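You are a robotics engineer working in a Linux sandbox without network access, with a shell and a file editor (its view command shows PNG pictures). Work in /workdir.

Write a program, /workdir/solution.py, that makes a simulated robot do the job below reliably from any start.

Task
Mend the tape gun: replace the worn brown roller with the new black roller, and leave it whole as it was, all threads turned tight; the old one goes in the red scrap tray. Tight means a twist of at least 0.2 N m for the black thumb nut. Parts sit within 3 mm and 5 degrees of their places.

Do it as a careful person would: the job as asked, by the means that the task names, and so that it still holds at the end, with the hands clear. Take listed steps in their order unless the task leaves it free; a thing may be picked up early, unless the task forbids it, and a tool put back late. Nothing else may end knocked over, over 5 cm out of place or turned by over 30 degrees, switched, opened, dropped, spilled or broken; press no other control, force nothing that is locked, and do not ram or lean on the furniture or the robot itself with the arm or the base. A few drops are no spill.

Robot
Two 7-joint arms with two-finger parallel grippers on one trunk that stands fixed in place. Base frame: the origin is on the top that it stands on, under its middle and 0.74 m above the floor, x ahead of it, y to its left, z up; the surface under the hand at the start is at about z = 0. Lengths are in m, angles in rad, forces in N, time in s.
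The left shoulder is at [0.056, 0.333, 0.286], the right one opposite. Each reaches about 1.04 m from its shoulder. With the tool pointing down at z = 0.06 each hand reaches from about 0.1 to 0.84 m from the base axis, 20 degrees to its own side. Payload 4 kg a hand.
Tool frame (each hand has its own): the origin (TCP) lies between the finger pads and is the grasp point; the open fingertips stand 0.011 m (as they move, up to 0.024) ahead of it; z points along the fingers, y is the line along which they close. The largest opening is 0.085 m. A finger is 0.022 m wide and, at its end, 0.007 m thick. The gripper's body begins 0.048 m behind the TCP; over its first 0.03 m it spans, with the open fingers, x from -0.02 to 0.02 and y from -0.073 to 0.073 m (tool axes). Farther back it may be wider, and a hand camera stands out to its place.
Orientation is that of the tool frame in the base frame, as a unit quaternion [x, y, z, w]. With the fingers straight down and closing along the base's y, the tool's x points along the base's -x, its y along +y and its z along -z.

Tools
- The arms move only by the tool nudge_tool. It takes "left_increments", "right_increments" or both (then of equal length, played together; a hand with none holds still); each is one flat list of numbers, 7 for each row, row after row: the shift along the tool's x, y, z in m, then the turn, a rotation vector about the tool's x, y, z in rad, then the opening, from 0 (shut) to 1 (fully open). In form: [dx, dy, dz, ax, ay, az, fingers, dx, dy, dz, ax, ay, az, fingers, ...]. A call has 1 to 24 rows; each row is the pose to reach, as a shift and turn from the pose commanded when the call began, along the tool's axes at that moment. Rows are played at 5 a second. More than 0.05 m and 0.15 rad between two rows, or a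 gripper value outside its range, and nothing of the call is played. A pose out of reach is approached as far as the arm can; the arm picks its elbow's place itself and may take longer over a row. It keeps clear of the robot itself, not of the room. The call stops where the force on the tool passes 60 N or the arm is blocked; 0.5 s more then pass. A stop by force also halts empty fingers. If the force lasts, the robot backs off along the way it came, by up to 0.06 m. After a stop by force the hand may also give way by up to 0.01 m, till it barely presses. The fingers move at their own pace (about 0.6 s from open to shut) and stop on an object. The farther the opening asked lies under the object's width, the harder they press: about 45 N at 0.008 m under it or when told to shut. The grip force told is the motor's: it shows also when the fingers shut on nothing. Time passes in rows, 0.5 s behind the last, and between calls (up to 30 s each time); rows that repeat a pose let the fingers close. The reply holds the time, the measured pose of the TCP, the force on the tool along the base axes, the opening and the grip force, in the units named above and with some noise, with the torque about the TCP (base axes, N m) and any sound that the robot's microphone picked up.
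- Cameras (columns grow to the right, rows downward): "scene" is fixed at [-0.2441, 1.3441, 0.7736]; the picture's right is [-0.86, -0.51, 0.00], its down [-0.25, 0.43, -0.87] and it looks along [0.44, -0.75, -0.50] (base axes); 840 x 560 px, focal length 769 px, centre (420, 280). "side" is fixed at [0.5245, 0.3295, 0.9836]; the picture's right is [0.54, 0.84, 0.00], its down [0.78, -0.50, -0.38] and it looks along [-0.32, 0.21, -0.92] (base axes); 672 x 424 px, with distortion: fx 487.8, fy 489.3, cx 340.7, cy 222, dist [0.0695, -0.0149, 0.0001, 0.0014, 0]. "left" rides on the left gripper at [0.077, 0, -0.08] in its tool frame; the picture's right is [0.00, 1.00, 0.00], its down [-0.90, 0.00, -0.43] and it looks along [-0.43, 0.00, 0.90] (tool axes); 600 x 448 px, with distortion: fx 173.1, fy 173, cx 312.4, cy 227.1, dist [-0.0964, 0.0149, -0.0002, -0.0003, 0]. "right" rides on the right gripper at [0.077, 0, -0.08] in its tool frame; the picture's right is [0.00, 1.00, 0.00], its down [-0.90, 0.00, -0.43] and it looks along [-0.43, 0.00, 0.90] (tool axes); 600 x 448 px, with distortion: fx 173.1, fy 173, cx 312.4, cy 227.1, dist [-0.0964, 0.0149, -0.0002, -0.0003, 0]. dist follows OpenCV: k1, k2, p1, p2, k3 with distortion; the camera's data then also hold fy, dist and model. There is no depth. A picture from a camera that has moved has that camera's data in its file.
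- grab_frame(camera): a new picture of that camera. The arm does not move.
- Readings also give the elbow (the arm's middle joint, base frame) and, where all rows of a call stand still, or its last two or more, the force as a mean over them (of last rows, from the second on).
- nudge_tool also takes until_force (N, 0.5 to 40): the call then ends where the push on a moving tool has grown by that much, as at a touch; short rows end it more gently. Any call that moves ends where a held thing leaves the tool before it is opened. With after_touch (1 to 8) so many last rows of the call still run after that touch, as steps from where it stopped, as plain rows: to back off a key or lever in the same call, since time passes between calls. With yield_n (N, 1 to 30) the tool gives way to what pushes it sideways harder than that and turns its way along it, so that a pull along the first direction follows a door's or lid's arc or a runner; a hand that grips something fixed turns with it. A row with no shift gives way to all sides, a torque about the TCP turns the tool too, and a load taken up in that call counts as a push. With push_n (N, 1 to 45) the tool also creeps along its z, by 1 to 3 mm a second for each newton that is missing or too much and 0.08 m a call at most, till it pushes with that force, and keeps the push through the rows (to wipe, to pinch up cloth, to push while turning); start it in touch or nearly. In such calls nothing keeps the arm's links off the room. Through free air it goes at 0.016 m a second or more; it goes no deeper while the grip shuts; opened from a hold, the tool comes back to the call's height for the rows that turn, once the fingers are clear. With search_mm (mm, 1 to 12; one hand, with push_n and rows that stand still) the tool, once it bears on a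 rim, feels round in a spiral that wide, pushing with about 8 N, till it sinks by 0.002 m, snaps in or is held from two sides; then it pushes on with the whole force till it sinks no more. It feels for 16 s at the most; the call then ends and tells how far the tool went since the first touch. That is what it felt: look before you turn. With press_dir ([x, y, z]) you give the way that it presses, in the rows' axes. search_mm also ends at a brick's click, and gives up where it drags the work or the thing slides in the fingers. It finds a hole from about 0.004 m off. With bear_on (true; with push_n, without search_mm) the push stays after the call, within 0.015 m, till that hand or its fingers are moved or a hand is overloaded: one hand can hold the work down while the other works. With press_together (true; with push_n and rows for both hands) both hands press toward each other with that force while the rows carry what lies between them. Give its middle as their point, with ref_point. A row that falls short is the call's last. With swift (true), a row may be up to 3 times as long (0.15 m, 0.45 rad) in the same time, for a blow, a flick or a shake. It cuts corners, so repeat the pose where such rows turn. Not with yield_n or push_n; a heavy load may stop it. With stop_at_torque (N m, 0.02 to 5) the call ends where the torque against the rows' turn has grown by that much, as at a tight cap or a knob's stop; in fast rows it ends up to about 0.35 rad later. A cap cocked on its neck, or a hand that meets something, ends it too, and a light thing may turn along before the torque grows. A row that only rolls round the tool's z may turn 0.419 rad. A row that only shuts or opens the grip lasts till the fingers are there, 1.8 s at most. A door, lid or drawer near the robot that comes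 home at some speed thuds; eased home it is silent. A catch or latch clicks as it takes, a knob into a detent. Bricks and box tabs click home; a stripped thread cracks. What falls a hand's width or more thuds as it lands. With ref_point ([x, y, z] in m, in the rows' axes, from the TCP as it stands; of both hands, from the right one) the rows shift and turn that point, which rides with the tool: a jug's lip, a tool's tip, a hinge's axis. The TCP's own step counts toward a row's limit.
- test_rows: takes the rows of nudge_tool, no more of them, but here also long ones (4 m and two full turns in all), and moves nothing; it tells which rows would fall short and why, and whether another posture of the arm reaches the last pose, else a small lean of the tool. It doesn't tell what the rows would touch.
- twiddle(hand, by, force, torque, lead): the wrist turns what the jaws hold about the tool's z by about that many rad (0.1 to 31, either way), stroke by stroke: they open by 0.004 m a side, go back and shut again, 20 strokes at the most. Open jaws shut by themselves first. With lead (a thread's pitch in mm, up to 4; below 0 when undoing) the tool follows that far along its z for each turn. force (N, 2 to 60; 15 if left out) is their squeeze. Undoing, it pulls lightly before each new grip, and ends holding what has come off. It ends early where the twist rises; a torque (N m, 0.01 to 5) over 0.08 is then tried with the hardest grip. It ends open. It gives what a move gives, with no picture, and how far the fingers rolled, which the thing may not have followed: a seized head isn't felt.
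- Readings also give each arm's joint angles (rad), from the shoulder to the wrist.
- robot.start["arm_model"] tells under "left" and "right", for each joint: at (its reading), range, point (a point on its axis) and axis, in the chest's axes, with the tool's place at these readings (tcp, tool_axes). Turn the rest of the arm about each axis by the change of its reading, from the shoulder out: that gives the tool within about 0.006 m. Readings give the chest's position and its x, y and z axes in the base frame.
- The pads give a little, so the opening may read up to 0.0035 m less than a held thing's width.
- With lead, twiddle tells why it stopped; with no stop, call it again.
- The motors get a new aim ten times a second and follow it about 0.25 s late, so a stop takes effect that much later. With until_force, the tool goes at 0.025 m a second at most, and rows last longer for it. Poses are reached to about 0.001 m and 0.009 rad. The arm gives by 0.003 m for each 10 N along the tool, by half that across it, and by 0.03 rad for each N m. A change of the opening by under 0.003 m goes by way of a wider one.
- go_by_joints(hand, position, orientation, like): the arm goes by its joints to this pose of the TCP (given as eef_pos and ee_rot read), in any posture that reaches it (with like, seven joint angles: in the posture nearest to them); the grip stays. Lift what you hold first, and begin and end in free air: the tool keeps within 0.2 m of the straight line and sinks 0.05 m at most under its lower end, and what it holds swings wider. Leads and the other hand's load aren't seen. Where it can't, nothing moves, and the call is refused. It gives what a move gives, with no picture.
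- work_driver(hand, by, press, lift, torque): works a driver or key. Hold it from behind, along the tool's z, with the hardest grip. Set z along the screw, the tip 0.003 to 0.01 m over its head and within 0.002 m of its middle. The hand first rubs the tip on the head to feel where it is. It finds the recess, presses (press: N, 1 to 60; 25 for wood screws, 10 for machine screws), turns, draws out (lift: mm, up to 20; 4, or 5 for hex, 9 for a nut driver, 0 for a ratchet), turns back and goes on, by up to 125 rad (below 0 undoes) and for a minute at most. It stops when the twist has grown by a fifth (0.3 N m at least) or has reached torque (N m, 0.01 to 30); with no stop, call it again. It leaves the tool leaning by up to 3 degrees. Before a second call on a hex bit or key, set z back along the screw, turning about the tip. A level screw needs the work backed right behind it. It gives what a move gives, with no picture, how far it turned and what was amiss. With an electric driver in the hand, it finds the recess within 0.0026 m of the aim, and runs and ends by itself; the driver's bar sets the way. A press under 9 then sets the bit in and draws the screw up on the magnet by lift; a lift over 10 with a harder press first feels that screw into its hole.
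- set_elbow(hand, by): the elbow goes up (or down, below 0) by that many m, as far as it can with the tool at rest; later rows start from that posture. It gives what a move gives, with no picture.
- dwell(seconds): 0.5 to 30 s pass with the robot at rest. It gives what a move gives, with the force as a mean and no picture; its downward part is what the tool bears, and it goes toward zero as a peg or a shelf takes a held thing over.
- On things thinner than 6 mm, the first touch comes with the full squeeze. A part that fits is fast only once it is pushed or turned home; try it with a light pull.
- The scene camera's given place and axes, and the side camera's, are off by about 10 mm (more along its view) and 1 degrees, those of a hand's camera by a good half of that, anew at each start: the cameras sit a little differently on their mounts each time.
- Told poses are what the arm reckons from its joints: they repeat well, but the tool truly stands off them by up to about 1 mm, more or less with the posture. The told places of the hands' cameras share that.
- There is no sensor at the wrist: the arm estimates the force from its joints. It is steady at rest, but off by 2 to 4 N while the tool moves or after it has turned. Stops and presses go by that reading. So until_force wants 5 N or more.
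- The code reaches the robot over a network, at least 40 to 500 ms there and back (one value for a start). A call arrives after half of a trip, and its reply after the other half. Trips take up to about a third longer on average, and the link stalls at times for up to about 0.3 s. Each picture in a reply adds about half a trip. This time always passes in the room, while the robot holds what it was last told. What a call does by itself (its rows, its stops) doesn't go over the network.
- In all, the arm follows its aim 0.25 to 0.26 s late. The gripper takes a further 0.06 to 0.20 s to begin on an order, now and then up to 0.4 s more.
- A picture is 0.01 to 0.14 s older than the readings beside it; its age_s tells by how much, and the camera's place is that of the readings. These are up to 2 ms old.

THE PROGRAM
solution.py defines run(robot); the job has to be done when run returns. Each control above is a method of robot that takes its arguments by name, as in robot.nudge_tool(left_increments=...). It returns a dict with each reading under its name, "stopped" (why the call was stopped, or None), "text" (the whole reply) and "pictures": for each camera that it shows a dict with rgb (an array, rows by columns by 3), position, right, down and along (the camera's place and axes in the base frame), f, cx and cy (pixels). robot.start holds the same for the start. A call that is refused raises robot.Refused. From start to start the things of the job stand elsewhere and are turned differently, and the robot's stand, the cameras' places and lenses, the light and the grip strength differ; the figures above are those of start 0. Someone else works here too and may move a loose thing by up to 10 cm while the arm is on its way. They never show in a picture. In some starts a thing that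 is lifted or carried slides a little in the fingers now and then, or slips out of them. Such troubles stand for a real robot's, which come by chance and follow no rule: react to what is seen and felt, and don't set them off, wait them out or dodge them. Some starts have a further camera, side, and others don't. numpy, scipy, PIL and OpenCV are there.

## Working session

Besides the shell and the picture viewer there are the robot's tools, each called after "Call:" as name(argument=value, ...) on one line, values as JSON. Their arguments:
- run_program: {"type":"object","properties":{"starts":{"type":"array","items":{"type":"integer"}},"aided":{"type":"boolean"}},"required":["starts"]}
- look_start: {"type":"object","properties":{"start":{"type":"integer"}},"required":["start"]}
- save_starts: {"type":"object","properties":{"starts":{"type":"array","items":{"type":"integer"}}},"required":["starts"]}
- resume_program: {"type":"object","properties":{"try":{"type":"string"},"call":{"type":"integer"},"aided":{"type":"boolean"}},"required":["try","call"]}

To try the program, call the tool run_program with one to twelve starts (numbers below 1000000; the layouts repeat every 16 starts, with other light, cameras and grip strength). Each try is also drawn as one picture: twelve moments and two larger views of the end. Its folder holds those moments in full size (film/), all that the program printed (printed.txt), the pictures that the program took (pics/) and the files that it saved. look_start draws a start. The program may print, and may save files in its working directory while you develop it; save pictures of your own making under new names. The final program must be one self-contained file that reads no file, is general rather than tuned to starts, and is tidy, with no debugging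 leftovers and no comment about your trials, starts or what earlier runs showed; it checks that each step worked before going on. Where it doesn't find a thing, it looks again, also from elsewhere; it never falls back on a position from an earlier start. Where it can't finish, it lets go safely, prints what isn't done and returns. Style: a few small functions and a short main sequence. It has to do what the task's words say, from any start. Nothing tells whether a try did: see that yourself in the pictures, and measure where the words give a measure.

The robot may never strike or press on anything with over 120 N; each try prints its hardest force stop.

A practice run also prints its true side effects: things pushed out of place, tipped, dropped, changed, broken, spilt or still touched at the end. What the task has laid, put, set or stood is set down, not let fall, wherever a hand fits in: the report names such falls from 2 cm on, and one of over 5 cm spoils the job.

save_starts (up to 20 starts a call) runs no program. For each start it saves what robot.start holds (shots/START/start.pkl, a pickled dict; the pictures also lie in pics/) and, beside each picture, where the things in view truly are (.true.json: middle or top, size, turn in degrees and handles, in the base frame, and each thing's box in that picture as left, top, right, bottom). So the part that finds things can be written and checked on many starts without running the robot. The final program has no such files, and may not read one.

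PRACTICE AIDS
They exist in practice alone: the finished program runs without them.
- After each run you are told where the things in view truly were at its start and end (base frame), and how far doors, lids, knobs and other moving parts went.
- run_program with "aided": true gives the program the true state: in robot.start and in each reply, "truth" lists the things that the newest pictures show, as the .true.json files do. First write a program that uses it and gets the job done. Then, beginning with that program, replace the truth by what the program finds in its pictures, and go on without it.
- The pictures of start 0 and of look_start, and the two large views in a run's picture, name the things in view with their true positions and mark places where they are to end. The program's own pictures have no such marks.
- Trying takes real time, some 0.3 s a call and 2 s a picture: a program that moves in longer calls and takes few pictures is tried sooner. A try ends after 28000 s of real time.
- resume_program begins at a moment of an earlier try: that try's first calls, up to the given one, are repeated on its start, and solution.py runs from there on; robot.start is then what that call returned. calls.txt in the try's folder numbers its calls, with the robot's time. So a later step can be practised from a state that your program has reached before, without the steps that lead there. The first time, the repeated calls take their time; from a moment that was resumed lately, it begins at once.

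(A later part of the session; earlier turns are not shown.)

```bash
cd /workdir; wc -l src/*; cat src/f_job.py
```

```text
  116 src/a_geometry.py
  107 src/b_things.py
  229 src/c_vision.py
  144 src/d_hand.py
  168 src/e_bench.py
  503 src/f_job.py
 1267 total


# ---------------------------------------------------------------- choosing how to hold things

SLIGHT = np.array([0, 12, -12, 24, -24]) * DEG  # leans of the tool against a part, for fitting it
STEEP = np.array([35, -35, 45, -45]) * DEG  # for standing it up
FLAT_ON = np.array([90, -90, 65, -65, 115, -115]) * DEG  # for moving it as it lies
# The outermost points of the camera, the gripper's body and the wrist, in the tool frame.
BULK = MM * np.array([(x, y * side, z) for side in (1, -1) for x, y, z in (
    (96, 21, -71), (106, 21, -92), (58, 21, -89), (-38, 25, -110),
    (-40, 30, -200), (40, 30, -200), (0, 50, -330))])
PRESS = 23  # N; pressed down like this, the gun bears a twist of about 0.4 N m before it turns
GIVE = 0.35 * MM  # the least that the arm gives for each newton
PITCH = MM
STROKE = 90 * DEG  # the cover's rib leaves the fingers little more room than this round a nut
CLEAR = 39 * MM  # the fingers' opening while they roll back round a nut
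WRENCH_HEIGHT = 3.3 * MM  # a nut is gripped so much higher to press on it, for the fingertips to stay free


def open_fingers(part):
    """Points on the edges of the hand, in the tool frame, as it comes down round a part."""
    return np.concatenate([np.linspace(*prism.corners[edge[:2]], 9)
                           for prism in gripper(np.eye(4), part.opening, 0).shape for edge in prism.edges])


def easiest(bench, tools, part):
    """Those of the tool poses that the hand should manage, the easiest and clearest first."""
    hand, others, fingers = bench.hand, bench.others(part), open_fingers(part)

    def cramped(tool):
        bulk = apply(tool, BULK)
        return (bulk[:, 2].min() < 0.024 or at_cells(bench.headroom, bulk).min() < 5 * MM
                or any(other.contains(bulk, 8 * MM).any() for other in others))

    def cost(tool):
        touching = sum(other.contains(apply(tool, fingers), 2 * MM).sum() for other in others)
        tried = sum(norm(tool - T) < 0.6 for T in bench.blocked)
        roll = abs(wrap(heading_of(tool) - 0.8 * hand.bearing(tool)))
        return roll + touching + 4 * tried + 2 * cramped(tool) + 4 * abs(tool[2, 1])

    fair = [T for T in tools if T[2, 2] < -0.55 and abs(T[2, 1]) < 0.5 and abs(hand.roll(T)) < 160 * DEG
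            and hand.slack(T) > 0 and hand.slack(at_height(T, HIGH)) > -8 * MM]
    return sorted((T for T in fair if T[2, 2] < -0.85 or not cramped(T)), key=cost)


def turned(part, T):
    """The poses in which the part would stand just as well as at T."""
    return [T @ pose(rz=k * 2 * np.pi / part.symmetry) for k in range(part.symmetry)]


def grips(bench, part, T, leans):
    """Tool poses in the part's frame with which the hand should manage to take it at T."""
    count, fingers = max(part.symmetry, 2), open_fingers(part)
    for lean in leans:
        around = [facing(part.grip, part.turn + k * 2 * np.pi / count, lean) for k in range(count)]
        tools = [T @ grip for grip in around
                 if not part.contains(apply(part.pose @ grip, fingers), -MM).any()]
        yield from (inv(T) @ tool for tool in easiest(bench, tools, part)[:3])


def plans(bench, part, goals, leans):
    """Grips, each with the tool's pose at one of the goals, for which the arm can go the whole way."""
    hand = bench.hand
    for grip in [inv(hand.hold)] if hand.part is part else grips(bench, part, part.pose, leans):
        ends = [tool for goal in goals
                for tool in easiest(bench, [T @ grip for T in turned(part, goal)], part)[:3]]
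        if ends and hand.can_reach(part.pose @ grip, bench.vantage()):
            yield from ((grip, end) for end in ends if hand.can_reach(part.pose @ grip, end, bench.vantage()))


def across(hand, gun_pose):
    """The heading in the gun's frame, along the cover's rib, that suits this hand."""
    return np.copysign(90 * DEG, wrap(hand.bearing(gun_pose) - heading_of(gun_pose)))


def work_slack(bench, hand, T):
    """By how much the hand could do all the work on a gun that stands at T."""
    grips = [(nut, swing) for nut in bench.nuts for swing in (-STROKE / 2, STROKE / 2)] + [(bench.old, 0)]
    tools = [T @ part.seat @ facing(part.grip, across(hand, T) + swing) for part, swing in grips]
    return min(min(hand.slack(tool), hand.slack(at_height(tool, HIGH))) for tool in tools)


def free_spots(bench, hands):
    """Points on the bare bench that these hands reach; first those with ample room near the gun."""
    if bench.room is None:
        bench.survey()
    gun = bench.gun.pose
    spots = BENCH[::5, ::5][((bench.room > 0.055) & (bench.headroom > 0.1))[::5, ::5]]
    costs = norm(spots - gun[:3, 3], axis=1) - 3 * np.minimum(at_cells(bench.room, spots), 0.07)
    return [spot for spot in spots[costs.argsort()]
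            if all(hand.slack(facing(spot + [0, 0, z], heading_of(gun) + turn)) > 0.02
                   for hand in hands for turn in (0, across(hand, gun)) for z in (0.01, HIGH))]


def free_places(bench, part, attitude, taker):
    """Poses on the bare bench in which the hand can leave the part for the taker."""
    spots, heading = free_spots(bench, {bench.hand, taker}), heading_of(bench.gun.pose)
    for turn in [0] if part.symmetry > 1 and upright(attitude) else [0, 45, -45, 90, -90, 135, -135, 180]:
        local = pose(rz=heading + turn * DEG) @ pose(*-apply(attitude, part.grip)[:2]) @ attitude
        corners = apply(local, part.corners())
        left = [spot for spot in spots if at_cells(bench.room, corners + spot).min() > 18 * MM]
        for _ in range(4):
            yield from (pose(*spot) @ local for spot in left[:1])
            left = [spot for spot in left if norm(spot - left[0]) > 0.08]


# ---------------------------------------------------------------- handling

def reach_for(bench, thing, grip, opening, halts=(30 * MM, 18 * MM)):
    """Brings the open fingers to a grip given in the thing's frame, with a look before each halt."""
    hand = bench.hand
    hand.opening = opening
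    hand.travel(thing.pose @ grip)
    for height in halts:
        bench.look(thing)
        hand.move(raised(thing.pose @ grip, height), step=0.02)
    if not hand.move(thing.pose @ grip, step=4 * MM, until_force=8):
        if hand.pose[2, 3] > (thing.pose @ grip)[2, 3] + 3 * MM:
            bench.blocked.append(thing.pose @ grip)
            raise Trouble(f'the fingers met something at the {thing.name}')


def grasp(hand, part, grip):
    """Closes the fingers on a part, at about the grip given in the part's frame."""
    hand.pinch(part, part.width - 9 * MM)
    x, _, z, _, lean, _ = parts_of(inv(hand.pose) @ part.pose @ grip)
    hand.part, hand.hold = part, pose(x, 0, z, 0, lean, 0) @ inv(grip)


def take(bench, part, grip):
    if part.mounted is None:
        reach_for(bench, part, grip, part.opening)
    else:
        reach_for(bench, bench.gun, part.mounted @ grip, part.opening)
    grasp(bench.hand, part, grip)
    if part.mounted is not None:
        draw_off(bench, part)


def draw_off(bench, part):
    """Draws the held part straight up off its pins, and sees that the gun stays behind."""
    hand, start = bench.hand, bench.hand.pose
    seat, part.mounted = part.mounted, None
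    hand.move(raised(start, 8 * MM), step=2 * MM)
    share, T = fit([hand.view()], bench.gun, bench.gun.pose, bench.others(bench.gun),
                   [3 * MM] * 3 + [2 * DEG] * 3)
    if share > SEEN and (T @ seat)[2, 3] > seat[2, 3] + 3.5 * MM:
        hand.move(start, step=2 * MM, until_force=8)
        hand.let_go()
        part.mounted = seat
        raise Trouble(f'the {part.name} is still fast on the gun')
    hand.move(raised(start, part.rise + 4 * MM), step=5 * MM)


def carry(bench, part, goals, leans):
    """Takes a part to above one of the goals. Returns its pose there; None if the hand can't do it."""
    for grip, end in plans(bench, part, goals, leans):
        if bench.hand.part is not part:
            take(bench, part, grip)
        bench.hand.travel(end)
        return end @ inv(grip)
    return None


def set_down(bench, goal):
    """Lowers the held part till it stands at the goal, lets go, and sees that it stands there."""
    hand, part = bench.hand, bench.hand.part
    tool, bench.room = goal @ inv(hand.hold), None
    hand.move(raised(tool, 50 * MM), step=0.02)
    hand.move(raised(tool, 6 * MM), step=5 * MM, until_force=10)
    hand.move(raised(tool, -5 * MM), step=MM, until_force=5)
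    if part.pose[2, 3] > goal[2, 3] + 12 * MM:
        raise Trouble(f'the {part.name} met something on its way down')
    hand.let_go()
    part.pose = goal
    hand.move(raised(hand.pose, 60 * MM), step=0.015)
    bench.look(part)


def feed(bench, seat):
    """Brings the held part over its pins and starts it on them; seat is in the gun's frame."""
    hand, part = bench.hand, bench.hand.part

    def tool(height):
        return raised(bench.gun.pose @ seat, part.rise + height) @ inv(hand.hold)

    for height in (5 * MM, 2.5 * MM):
        bench.look(bench.gun)
        hand.move(tool(height), step=5 * MM, until_force=10)
    hand.move(tool(0.5 * MM), until_force=10)
    for force in (5, 8):
        hand.move(tool(-5 * MM), step=MM, until_force=force)
        if hand.pose[2, 3] < tool(-3.5 * MM)[2, 3]:
            return True
    hand.feel_round()
    return hand.pose[2, 3] < tool(-3 * MM)[2, 3]


def slide_home(bench, seat):
    """Guides the held part down its pins. True if it got to its seat, or to the start of its thread."""
    hand, part = bench.hand, bench.hand.part
    for force in (6, 8, 10, 15):
        bench.look(bench.gun)
        if norm((part.pose - bench.gun.pose @ seat)[:2, 3]) > 8 * MM:
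            break
        home = raised(bench.gun.pose @ seat, part.thread) @ inv(hand.hold)
        down = raised(hand.pose, home[2, 3] - hand.pose[2, 3] - 1.5 * MM)
        hand.move(down, step=2.5 * MM, until_force=force)
        if hand.pose[2, 3] < home[2, 3] + 2 * MM:
            return True
        if force > 6:
            hand.feel_round()
    return False


def height_on_gun(bench, part):
    """Rises for a look, and returns how far a part on the gun stands above its seat."""
    bench.hand.rise(0.115)
    view = bench.look(bench.gun)
    share, T = fit([view], part, part.pose, bench.others(part), ON_PINS)
    if share < SEEN:
        part.mounted = part.pose = None
        raise Trouble(f'the {part.name} does not show in its place')
    return T[2, 3] - part.seat[2, 3]


def nut_grip(bench, nut, height, way):
    """The tool pose in the gun's frame at which a stroke begins; way is 1 to tighten, -1 to undo."""
    heading = bench.hand.across + way * STROKE / 2
    return raised(nut.seat, np.clip(height, 0, nut.thread)) @ facing(nut.grip, heading)


def reach_for_nut(bench, nut):
    """Comes down round a nut on its stud in the middle of a stroke, where the rib is farthest off."""
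    reach_for(bench, bench.gun, nut_grip(bench, nut, max(nut.height, WRENCH_HEIGHT), 0), nut.opening)


def begin_stroke(bench, nut, height, way):
    bench.hand.opening = CLEAR
    bench.hand.move(bench.gun.pose @ nut_grip(bench, nut, height, way))


def spin(bench, nut, way, goal):
    """Runs a nut along the free part of its thread, stroke by stroke, to a height above its seat.
    Each stroke first draws the nut back to where it was, so that the gun does not wander."""
    hand, home, shut = bench.hand, nut.pose, nut.width - 3 * MM
    rolls = [pose(z=(1 + 2 * way) * k * 0.03 * MM, rz=way * k * STROKE / 4) for k in (0, 1, 2, 3, 4, 4)]
    stroke = [(roll, shut) for roll in rolls] + [(roll, CLEAR) for roll in rolls[4::-1]]
    while way * (nut.height - goal) > 0:
        begin_stroke(bench, nut, nut.height, way)
        back = pose(*(home - hand.pose)[:2, 3] @ hand.pose[:2, :2])
        hand.play([(np.eye(4), shut)] + [(back @ roll, opening) for roll, opening in stroke])
        nut.mounted = raised(nut.mounted, -way * PITCH * STROKE / (2 * np.pi))
        if hand.reply['stopped']:
            raise Trouble('the hand was stopped while it turned a thumb nut')
        bench.look(bench.gun)


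def wrench(bench, nut, way, tenths=10):
    """Turns a nut, a tenth of a stroke at a time, while pressing the gun onto the bench.
    True if the gun, held like that, turns along with the nut."""
    hand, gun, step = bench.hand, bench.gun, way * STROKE / 10
    begin_stroke(bench, nut, WRENCH_HEIGHT, way)
    level = hand.pose[2, 3]
    hand.pinch(nut, 0)
    depth, heading, follows = 0, heading_of(gun.pose), False
    for turn in [0] * 3 + [step] * tenths:
        sink = min((PRESS - hand.push()) * GIVE, 25 * MM - depth)
        depth, before = depth + sink, hand.pose
        hand.play([(pose(z=sink * share, rz=turn * share), 0) for share in (0.5, 1)])
        if turn:
            view, along = hand.view(), pose(*before[:2, 3], rz=-turn) @ pose(*-before[:2, 3]) @ gun.pose
            share, T = max((track([view], bench.whole_gun(), T, []) for T in (gun.pose, along)), key=first)
            bench.note(gun, T)
            follows = way * wrap(heading - heading_of(T)) > 4 * DEG
            if follows or share < SEEN or hand.pose[2, 3] < level - 3.5 * MM:
                break
    held = hand.feels(nut) and hand.push() > 0.7 * PRESS and hand.pose[2, 3] > level - 5 * MM
    hand.play([(pose(z=-depth * share), 0) for share in (0.4, 0.8, 0.8, 0.8)]
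              + [(pose(z=-depth * share), CLEAR) for share in (0.8, 1)])
    bench.look(gun)
    return follows and held


def slide_gun(bench, goal):
    """Slides the gun over the bench by its handle."""
    hand, gun = bench.hand, bench.gun
    grip = facing((0.070, -0.086, 0.022), hand.across + 12 * DEG)
    reach_for(bench, gun, grip, 48 * MM, halts=[25 * MM])
    hand.fingers(0.02)
    hand.move(goal @ inv(gun.pose) @ hand.pose, step=5 * MM, until_force=20)
    hand.let_go()
    hand.rise(HIGH, step=0.04)
    bench.note(gun, goal)
    bench.room = None
    bench.look(gun)


# ---------------------------------------------------------------- the steps of the job

def find_gun(bench):
    """Finds the gun, brings the better hand over it and maps the bench."""
    robot = bench.robot
    views = [View(robot.grab_frame(camera=camera)['pictures'][camera])
             for camera in robot.start['pictures'] if camera in ('scene', 'side')]
    views += [hand.view() for hand in bench.hands]
    found = [c for view in views for c in candidates(view, bench.whole_gun(), [])]
    if not found:
        for hand in bench.hands:
            hand.move(raised(hand.pose, 0.03) @ pose(rz=hand.sign * 20 * DEG))
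        raise Trouble('the tape gun is nowhere to be seen')
    _, T = max(found, key=first)
    bench.note(bench.gun, T)
    bench.hands.sort(key=lambda hand: (-min(work_slack(bench, hand, T), 0.01),
                                       norm(hand.shoulder - T[:3, 3])))
    bench.use(bench.hands[0])
    bench.survey()
    bench.place = bench.gun.pose


def slide_into_reach(bench):
    """Slides the gun by the least that gives the hand room to work on it."""
    gun = bench.gun
    bench.survey(without=[gun] + [part for part in bench.parts if part.mounted is not None])
    room, bench.room = bench.room, None
    plate = gun.shape[0].corners
    outline = np.r_[bench.whole_gun().corners(), *np.linspace(plate, np.roll(plate, 1, 0), 8)]
    for T in nearby(pose(*gun.pose[:2, 3], rz=heading_of(bench.place)), 0.15):
        way = np.concatenate(np.linspace(apply(gun.pose, outline), apply(T, outline), 6))
        if at_cells(room, way).min() > 5 * MM and work_slack(bench, bench.hand, T) > 8 * MM:
            return slide_gun(bench, T)


def get_ready(bench):
    """Sees to it that the place of each thing is known and that the gun is in easy reach."""
    if bench.place is None:
        find_gun(bench)
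    for thing in (*bench.parts, bench.tray):
        if thing.pose is None:
            bench.find(thing)
    if bench.hand.part is None:
        bench.use(bench.hands[0])
    bench.hand.across = across(bench.hand, bench.gun.pose)
    if bench.hand.part is None and work_slack(bench, bench.hand, bench.gun.pose) < -2 * MM:
        slide_into_reach(bench)


def unscrew(bench, nut):
    """Loosens a nut, runs it up its thread, lifts it off with the last stroke and sets it aside."""
    hand = bench.hand
    if nut.mounted is not None:
        if bench.room is None:
            bench.survey()
        reach_for_nut(bench, nut)
        if nut.height == 0 and wrench(bench, nut, -1, tenths=8):
            raise Trouble('a thumb nut does not come loose')
        spin(bench, nut, -1, nut.thread)
        begin_stroke(bench, nut, nut.thread, -1)
        grasp(hand, nut, inv(nut.mounted) @ nut_grip(bench, nut, nut.thread, -1))
        hand.move(hand.pose @ pose(z=-0.3 * MM, rz=-STROKE))
        draw_off(bench, nut)
    set_aside(bench, nut)


def shift(bench, part, taker, lying=False):
    """Stands a part on a free place, or lays it there so that it can be stood up. False if the hand can't."""
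    places = list(free_places(bench, part, part.resting(part.pose) if lying else np.eye(4), taker))
    if lying:
        places = [T for T in places if list(grips(bench, part, T, STEEP))]
    goal = carry(bench, part, places, FLAT_ON if lying else [*SLIGHT, *STEEP])
    if goal is not None:
        bench.look_in_hand(bench.hand.view())
        set_down(bench, goal)
    return goal is not None


def set_aside(bench, part, taker=None):
    """Stands a part on a free place of the bench, with either hand."""
    taker = taker or bench.hands[0]
    for hand in (bench.hand, bench.other_hand(bench.hand))[:1 if bench.hand.part else 2]:
        bench.use(hand)
        if shift(bench, part, taker):
            return
        if not upright(part.pose) and shift(bench, part, hand, lying=True) and shift(bench, part, taker):
            return
    raise Trouble(f'the {part.name} cannot be brought to a free place')


def bring(bench, part, goal):
    """Carries a part to above the goal, by way of the bench if it must be stood up or handed over.
    Returns the turn about its z that it is to have there."""
    there = carry(bench, part, [goal], SLIGHT)
    for hand in bench.hands:
        if there is None:
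            set_aside(bench, part, hand)
            bench.use(hand)
            there = carry(bench, part, [goal], SLIGHT)
    if there is None:
        raise Trouble(f'the {part.name} cannot be brought to its place')
    return inv(goal) @ there


def scrap(bench, part):
    """Stands a part in the middle of the red tray."""
    tray, floor = bench.tray, pose(z=4 * MM)
    turn = bring(bench, part, tray.pose @ floor)
    bench.look(tray)
    set_down(bench, tray.pose @ floor @ turn)


def put_on(bench, part):
    """Puts a part over its pins and down onto its seat; a nut, onto the start of its thread."""
    if part.mounted is None:
        seat = part.seat @ bring(bench, part, bench.gun.pose @ part.seat)
        if not (feed(bench, seat) and slide_home(bench, seat)):
            bench.hand.rise(HIGH, step=5 * MM)
            set_aside(bench, part)
            raise Trouble(f'the {part.name} does not go onto its pins')
        bench.hand.let_go()
        part.mounted = raised(part.seat, part.thread)
    height = height_on_gun(bench, part)
    if height > part.thread + 4.5 * MM:
        part.mounted = raised(part.seat, height)
        set_aside(bench, part)
        raise Trouble(f'the {part.name} did not sit in its place')


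def screw_on(bench, nut):
    """Puts a nut on its stud and runs it down to just short of the cover."""
    if nut.mounted is None:
        put_on(bench, nut)
    reach_for_nut(bench, nut)
    spin(bench, nut, 1, MM)
    if height_on_gun(bench, nut) > 4 * MM:
        tighten(bench, nut)  # it has not taken its thread, and needs the pressure for that


def tighten(bench, nut):
    """Turns a nut till it drags the pressed-down gun round with it."""
    reach_for_nut(bench, nut)
    if not any(wrench(bench, nut, 1) for _ in range(14)):
        raise Trouble('a thumb nut does not get tight')
    nut.mounted = nut.seat
    if height_on_gun(bench, nut) > 4 * MM:
        raise Trouble('a thumb nut has jammed above the cover')


def put_back(bench, gun):
    """Slides the gun back to its place, if the work has shifted it."""
    shift = parts_of(inv(bench.place) @ gun.pose)
    if norm(shift[:3]) > 15 * MM or abs(shift[5]) > 10 * DEG:
        slide_gun(bench, bench.place)


def back_off(bench):
    """Lets go of anything that is not being carried, and rises clear."""
    hand = bench.hand
    if hand:
        if hand.part is None and hand.reading('gripper_force') > 2:
            hand.let_go()
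        hand.rise(HIGH)


def withdraw(bench):
    """Lowers whatever the hand still holds till it rests, and lifts the hand well clear of the work."""
    hand = bench.hand
    if hand.part:
        hand.move(raised(hand.pose, -hand.pose[2, 3]), step=3 * MM, until_force=6)
        hand.let_go()
    hand.travel(bench.vantage())


def attempt(bench, step, *things):
    """Does a step, beginning it again after a trouble. True if it got done."""
    bench.blocked = []
    for _ in range(6):
        try:
            back_off(bench)
            if step not in (put_back, withdraw):
                get_ready(bench)
            step(bench, *things)
            return True
        except Exception as trouble:  # whatever it was, the hand must not be left in the work
            print(f'{step.__name__}: {trouble}')
    return False


def run(robot):
    bench = Bench(robot)
    steps = [(unscrew, nut) for nut in bench.nuts]
    steps += [(set_aside, bench.cover), (set_aside, bench.guard), (scrap, bench.old)]
    steps += [(put_on, part) for part in (bench.new, bench.guard, bench.cover)]
    steps += [(screw_on, nut) for nut in bench.nuts]
    finish = [(tighten, nut) for nut in bench.nuts] + [(put_back, bench.gun)]
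    while steps and attempt(bench, *steps[0]):
        steps.pop(0)
    left = steps + finish if steps else [step for step in finish if not attempt(bench, *step)]
    if bench.hand and bench.hand.part:
        attempt(bench, set_aside, bench.hand.part)
    if bench.hand:
        attempt(bench, withdraw)
    for step, thing in left:
        print(f'Not done: {step.__name__} the {thing.name}'.replace('_', ' '))
```

```bash
cd /workdir; cat src/e_bench.py; cat src/d_hand.py
```

```text
# ---------------------------------------------------------------- what is where on the bench

# Places to look from, in the gun's frame: x, y, the TCP's height and the camera's heading in degrees.
SEARCH_PLACES = ((0.03, -0.06), (0.03, 0.08), (0.03, 0.24), (0.12, 0.12, LOOKOUT, 90),
                 (0.12, -0.1, LOOKOUT, 60), (0.03, -0.25), (0.1, -0.42))
SURVEY_PLACES = ((0.05, 0.15), (0.05, -0.2), (-0.03, -0.02))
CALIBRATION_PLACES = ((0.08, -0.04, 0.28, 90), (0.02, 0.12, 0.22, 10), (0, -0.12, 0.17, 0),
                      (0.13, -0.02, HIGH, 90), (0.07, -0.03, HIGH, 140), (0, -0.02, HIGH, 90))


class Bench:
    def __init__(self, robot):
        self.robot = robot
        self.hands = [Hand(robot, 'left'), Hand(robot, 'right')]  # the one that suits the gun comes first
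        self.hand = None  # the one at work
        self.gun, self.tray = tape_gun(), scrap_tray()
        self.nuts, self.cover, self.guard = [thumb_nut(42), thumb_nut(-42)], side_cover(), blue_guard()
        self.old, self.new = roller('worn roller', 'brown'), roller('new roller', 'black')
        self.parts = [*self.nuts, self.cover, self.guard, self.old, self.new]
        for part in self.parts[:-1]:
            part.mounted = part.seat
        self.place = None  # where the gun stood when it was first touched
        self.headroom = np.ones(BENCH.shape[:2])  # for each cell, how far it is from anything tall
        self.room = None  # and how far from anything at all; None when that is out of date
        self.blocked = []  # tool poses at which the fingers have met something in this step

    def others(self, thing):
        return [t for t in (self.gun, *self.parts) if t is not thing and t.pose is not None]

    def other_hand(self, hand):
        return next(other for other in self.hands if other is not hand)

    def whole_gun(self):
        return Thing(self.gun.name, self.gun.shape + [
            prism.shifted(part.mounted[:3, 3])
            for part in self.parts if part.mounted is not None for prism in part.shape])

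    def note(self, thing, T):
        thing.pose = T
        for part in self.parts:
            if part.mounted is not None:
                part.pose = self.gun.pose @ part.mounted

    def vantage(self, x=0.03, y=0.0, z=LOOKOUT, heading=0):
        """A tool pose in reach near a place in the gun's frame."""
        tool = self.gun.pose @ facing((x, y, z - PAD), heading * DEG)
        return next((T for T in nearby(tool, 0.3) if self.hand.slack(T) > 0.025), tool)

    def unwind(self):
        """Swings the hand back over the gun if the arm's posture bars the straight way there."""
        if not self.hand.can_reach(self.vantage()):
            self.hand.swing(self.vantage())

    def overviews(self, places=SEARCH_PLACES):
        self.unwind()
        for place in places:
            if self.hand.can_reach(self.vantage(*place)):
                self.hand.travel(self.vantage(*place))
                yield self.hand.view()

    def search(self, views, thing, not_at=None):
        """Looks for a thing all over the last view; all the views must bear it out. True if found."""
        model, others = thing, self.others(thing)
        if thing is self.gun:
            model, others = self.whole_gun(), [part for part in others if part.mounted is None]
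        for rest in thing.attitudes():
            fits = [(score, *track(views, model, T, others, (10, 5, 3, 2)))
                    for score, T in candidates(views[-1], model, others, rest)
                    if norm((T - self.gun.pose)[:2, 3]) < (0.55 if rest[2, 3] < PERCH else 0.15)
                    and at_cells(self.headroom, T[None, :3, 3]) > 10 * MM
                    and (not_at is None or norm((T - not_at)[:3, 3]) > 8 * MM)]
            fits = [(score + share, T) for score, share, T in fits if share > (SURE if views[1:] else SEEN)]
            if fits:
                self.note(thing, max(fits, key=first)[1])
                return True
        return False

    def on_its_pins(self, views, part):
        """Looks whether a lost part is on its own pins. True if so.
        A nut then counts as run down, so that it is only turned on with the gun pressed down."""
        if part not in self.parts or part is self.new and self.old.mounted is not None:
            return False
        top = raised(self.gun.pose @ part.seat, part.thread)
        share, T = fit(views, part, top, self.others(part), ON_PINS, reaches=(3, 2))
        if share > SEEN:
            part.mounted, part.pose = part.seat, T
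        return share > SEEN

    def find(self, thing):
        """Searches for a thing in pairs of views, from one place after another.
        What shows where it has just been missed is passed over."""
        missed, thing.pose = (None, thing.pose) if thing is self.gun else (thing.pose, None)
        if not any(self.on_its_pins(pair, thing) or self.search(pair, thing, missed)
                   for pair in pairwise(self.overviews())):
            raise Trouble(f'the {thing.name} is nowhere to be seen')

    def look(self, thing):
        """Measures a thing, and what the hand holds, from where the hand is. Returns the view."""
        view, before = self.hand.view(), thing.pose
        if self.hand.part:
            self.look_in_hand(view)
        share, T = track([view], thing, before, self.others(thing))
        if share < SEEN or norm((T - before)[:3, 3]) > 15 * MM:
            self.room = None
            self.find(thing)
            raise Trouble(f'the {thing.name} was not seen where it had been')
        self.note(thing, T)
        return view

    def look_in_hand(self, view):
        """Measures how the held part sits in the fingers, allowing for a slip if need be."""
        hand, part = self.hand, self.hand.part
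        pads = pose(*apply(hand.pose, [0, 0, PAD]), rz=heading_of(hand.pose))
        for slip, reaches in ((1, (4, 2, 2)), (5, (14, 8, 4, 2))):
            spread = slip * 0.6 * MM, 0.8 * MM, slip * 1.5 * MM, 0, slip * 2.5 * DEG, 0
            share, T = fit([view], part, part.pose, self.others(part), spread, pads, reaches=reaches)
            if share > SEEN:
                part.pose, hand.hold = T, inv(hand.pose) @ T
                return

    def park(self, hand):
        """Swings a hand aside, no nearer to the wall behind the bench than it stood at the start."""
        bearing = hand.bearing(hand.home) + hand.sign * 45 * DEG
        aside = pose(*hand.shoulder[:2], rz=bearing) @ facing((0.45, 0, 0.36), 0)
        rearward = self.gun.pose[:3, 0]
        hand.swing(pose(*rearward * min((hand.home - aside)[:3, 3] @ rearward, 0)) @ aside)

    def use(self, hand):
        """Parks the other hand, swings this one over the gun, and calibrates its camera if need be."""
        if hand is not self.hand:
            self.park(self.other_hand(hand))
            self.hand = hand
            hand.swing(self.vantage())
            hand.fingers(0.036)
        self.unwind()
        if not hand.calibrated:
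            self.calibrate(hand)

    def calibrate(self, hand):
        """Fits the gun's pose and the camera's mount to views from all round."""
        hand.mount[:], share = np.eye(4), 0
        views = list(islice((view for view in self.overviews() if self.search([view], self.gun)), 1))
        side = np.sign(across(hand, self.gun.pose))
        for view in self.overviews(np.multiply(CALIBRATION_PLACES, (1, side, 1, side)) if views else ()):
            views.append(view)
            share, T = fit(views, self.whole_gun(), self.gun.pose, [], FLAT,
                           mount_spread=[5 * MM] * 3 + [0.6 * DEG] * 3, reaches=(12, 8, 4, 2))
            self.note(self.gun, T)
        hand.calibrated = len(views) > 3 and share > SURE
        if not hand.calibrated:
            raise Trouble('the views of the tape gun do not agree')

    def survey(self, without=()):
        """Looks around and maps the bare bench, as it would be without the given things."""
        bare, tall, seen = np.zeros((3, *BENCH.shape[:2]), bool)
        for view in self.overviews(SURVEY_PLACES):
            unknown = view.map['any'] & ~view.cover(self.others(None))
            bare |= broad(unknown & (view.map['bench'] | view.map['brown']), 2)
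            bare |= grown(view.cover(without), 4)
            tall |= unknown & ~np.any([view.map[colour] for colour in (*GROUNDS, 'tan', 'dark')], 0)
            seen |= view.map['any']
        areas, _ = ndimage.label(broad(~broad((tall | ~seen) & ~bare, 4), 15))
        if not areas.any():
            raise Trouble('the bench cannot be made out')
        self.headroom = distance_from(areas != np.bincount(areas[areas > 0]).argmax())
        self.room = distance_from(broad(~bare, 1))


# ---------------------------------------------------------------- a hand

HIGH, LOOKOUT = 0.15, 0.33  # heights of the TCP for carrying and for looking around
PAD = 18 * MM  # how far ahead of the TCP a thing is gripped


def facing(point, heading, lean=0.0):
    """The tool gripping a point from above, its camera toward heading and raised by lean."""
    return pose(*point, rz=heading) @ pose(ry=-lean) @ pose(rx=np.pi) @ pose(z=-PAD)


def at_height(T, height):
    return raised(T, max(height - T[2, 3], 0))


class Hand:
    def __init__(self, robot, side):
        self.robot, self.side, self.sign = robot, side, 1 if side == 'left' else -1
        self.shoulder = np.array([0.06, 0.33 * self.sign, 0.286])
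        self.reply, self.opening = robot.start, 0.085
        self.home = self.pose
        self.mount, self.calibrated = np.eye(4), False  # how the camera truly sits, against what is told
        self.across = None  # its heading in the gun's frame for the work on the nuts
        self.part, self.hold = None, None  # what it carries, and that part's pose in the tool frame

    def reading(self, name):
        return self.reply[f'{self.side}_{name}']

    @property
    def pose(self):
        return pose(*self.reading('eef_pos'), *Rotation.from_quat(self.reading('ee_rot')).as_rotvec())

    def view(self):
        picture = self.robot.grab_frame(camera=self.side)['pictures'][self.side]
        return View(picture, self.mount, [gripper(self.pose, self.reading('width'))])

    def bearing(self, T):
        x, y = T[:2, 3] - self.shoulder[:2]
        return np.arctan2(y, x)

    def roll(self, tool):
        """About how far the wrist is rolled from the middle of its range."""
        return wrap(heading_of(tool) - self.bearing(tool))

    def slack(self, tool):
        """By about how much a tool pose is in reach and clear of the other arm and the mast."""
        stretch = norm(apply(tool, [0, 0, -0.3095]) - self.shoulder)
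        body = apply(tool, [[0, 0, -0.08], [0.04, 0, -0.1], [0, 0, -0.3]])[:, :2]
        from_arm = norm(body - self.shoulder[:2] * [1, -1], axis=1) - [0.12, 0.13, 0.12]
        from_mast = norm(body, axis=1) - [0.075, 0.1, 0.075]
        return min(stretch - 0.245, 0.725 - stretch, *from_arm, *from_mast)

    def rows(self, steps):
        numbers = [[*parts_of(step), np.clip(opening / 0.085, 0, 1)] for step, opening in steps]
        return {f'{self.side}_increments': np.ravel(numbers).tolist()}

    def can_reach(self, *tools):
        """Whether the hand could travel to these poses, one after the other."""
        way = [T for start, end in pairwise((self.pose, *tools)) for T in (*self.route(start, end), end)]
        steps = [(inv(self.pose) @ T, 0.04) for T in way]
        return 'fall short' not in self.robot.test_rows(**self.rows(steps))['text']

    def play(self, steps, **options):
        """Plays rows, each a change of pose and an opening, and checks what the hand carries."""
        self.reply = self.robot.nudge_tool(**self.rows(steps), **options)
        self.opening = steps[-1][1]
        part = self.part
        if part:
            part.pose = self.pose @ self.hold
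            if self.reading('width') < part.width - 4 * MM:
                self.part = part.pose = None
                raise Trouble(f'the {part.name} slipped out of the fingers')

    def move(self, *targets, step=0.04, **options):
        """Goes straight through the targets. False if a touch that was asked for ended it."""
        for _ in range(6):
            start = here = self.pose
            path = []
            for index, target in enumerate(targets):
                change = parts_of(inv(here) @ target)
                count = int(max(norm(change[:3]) / step, norm(change[3:]) / 0.14)) + 1
                path += [(index, here @ pose(*change * (k + 1) / count)) for k in range(count)]
                here = target
            self.play([(inv(start) @ T, self.opening) for _, T in path[:24]], **options)
            if 'left the tool' in self.reply['text']:
                continue
            if 'out of reach' in self.reply['text'] or self.reply['stopped'] and not options:
                raise Trouble(f'the {self.side} hand did not get where it was sent')
            if self.reply['stopped'] or len(path) <= 24:
                return not self.reply['stopped']
            targets = targets[path[24][0]:]
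        raise Trouble(f'the {self.side} hand makes no headway')

    def route(self, start, end):
        """The way to above a tool pose: over everything on the bench, and round the robot."""
        start, end = at_height(start, HIGH), at_height(end, HIGH)
        middle = (start + end) / 2
        roll = (self.roll(start) + self.roll(end)) / 2
        halfway = facing(middle[:3, 3] - [0, 0, PAD], self.bearing(middle) + roll, middle[2, 0])
        least = min(self.slack(start), self.slack(end), 0.01) - MM
        return start, next((T for T in nearby(halfway, 0.1) if self.slack(T) > least), halfway), end

    def travel(self, tool):
        self.move(*self.route(self.pose, tool), step=0.025 if self.part else 0.04)

    def rise(self, height, step=0.01):
        """Goes up to a height, and aside where that would be out of reach."""
        top = at_height(self.pose, height)
        self.move(next((T for T in nearby(top, 0.2) if self.slack(T) > -5 * MM), top), step=step)

    def swing(self, tool):
        """Goes by the joints, high over the bench, into a plain elbow-up posture."""
        self.rise(0.38, step=0.04)
        bearing, turn = -self.sign * self.bearing(tool), -self.sign * heading_of(tool)
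        self.reply = self.robot.go_by_joints(
            hand=self.side, position=tool[:3, 3].tolist(),
            orientation=Rotation.from_matrix(tool[:3, :3]).as_quat().tolist(),
            like=[float(bearing), 0.5, 0.0, 1.4, 0.0, 1.2, float(wrap(turn - bearing))])

    def fingers(self, opening):
        self.play([(np.eye(4), opening)])

    def feels(self, part):
        """Whether the fingers are as far apart as the part is wide."""
        return abs(self.reading('width') - part.width) < 3.5 * MM

    def pinch(self, part, opening):
        self.fingers(opening)
        if not self.feels(part):
            raise Trouble(f'the fingers did not close on the {part.name}')

    def feel_round(self):
        """Presses the held part lightly down and moves it in a spiral till it sinks."""
        self.play([(np.eye(4), self.opening)] * 2, push_n=8, search_mm=3,
                  press_dir=(-self.pose[2, :3]).tolist())

    def let_go(self):
        self.part = None
        self.fingers(self.reading('width') + 10 * MM)

    def push(self):
        return self.reading('contact_force')[2]
```

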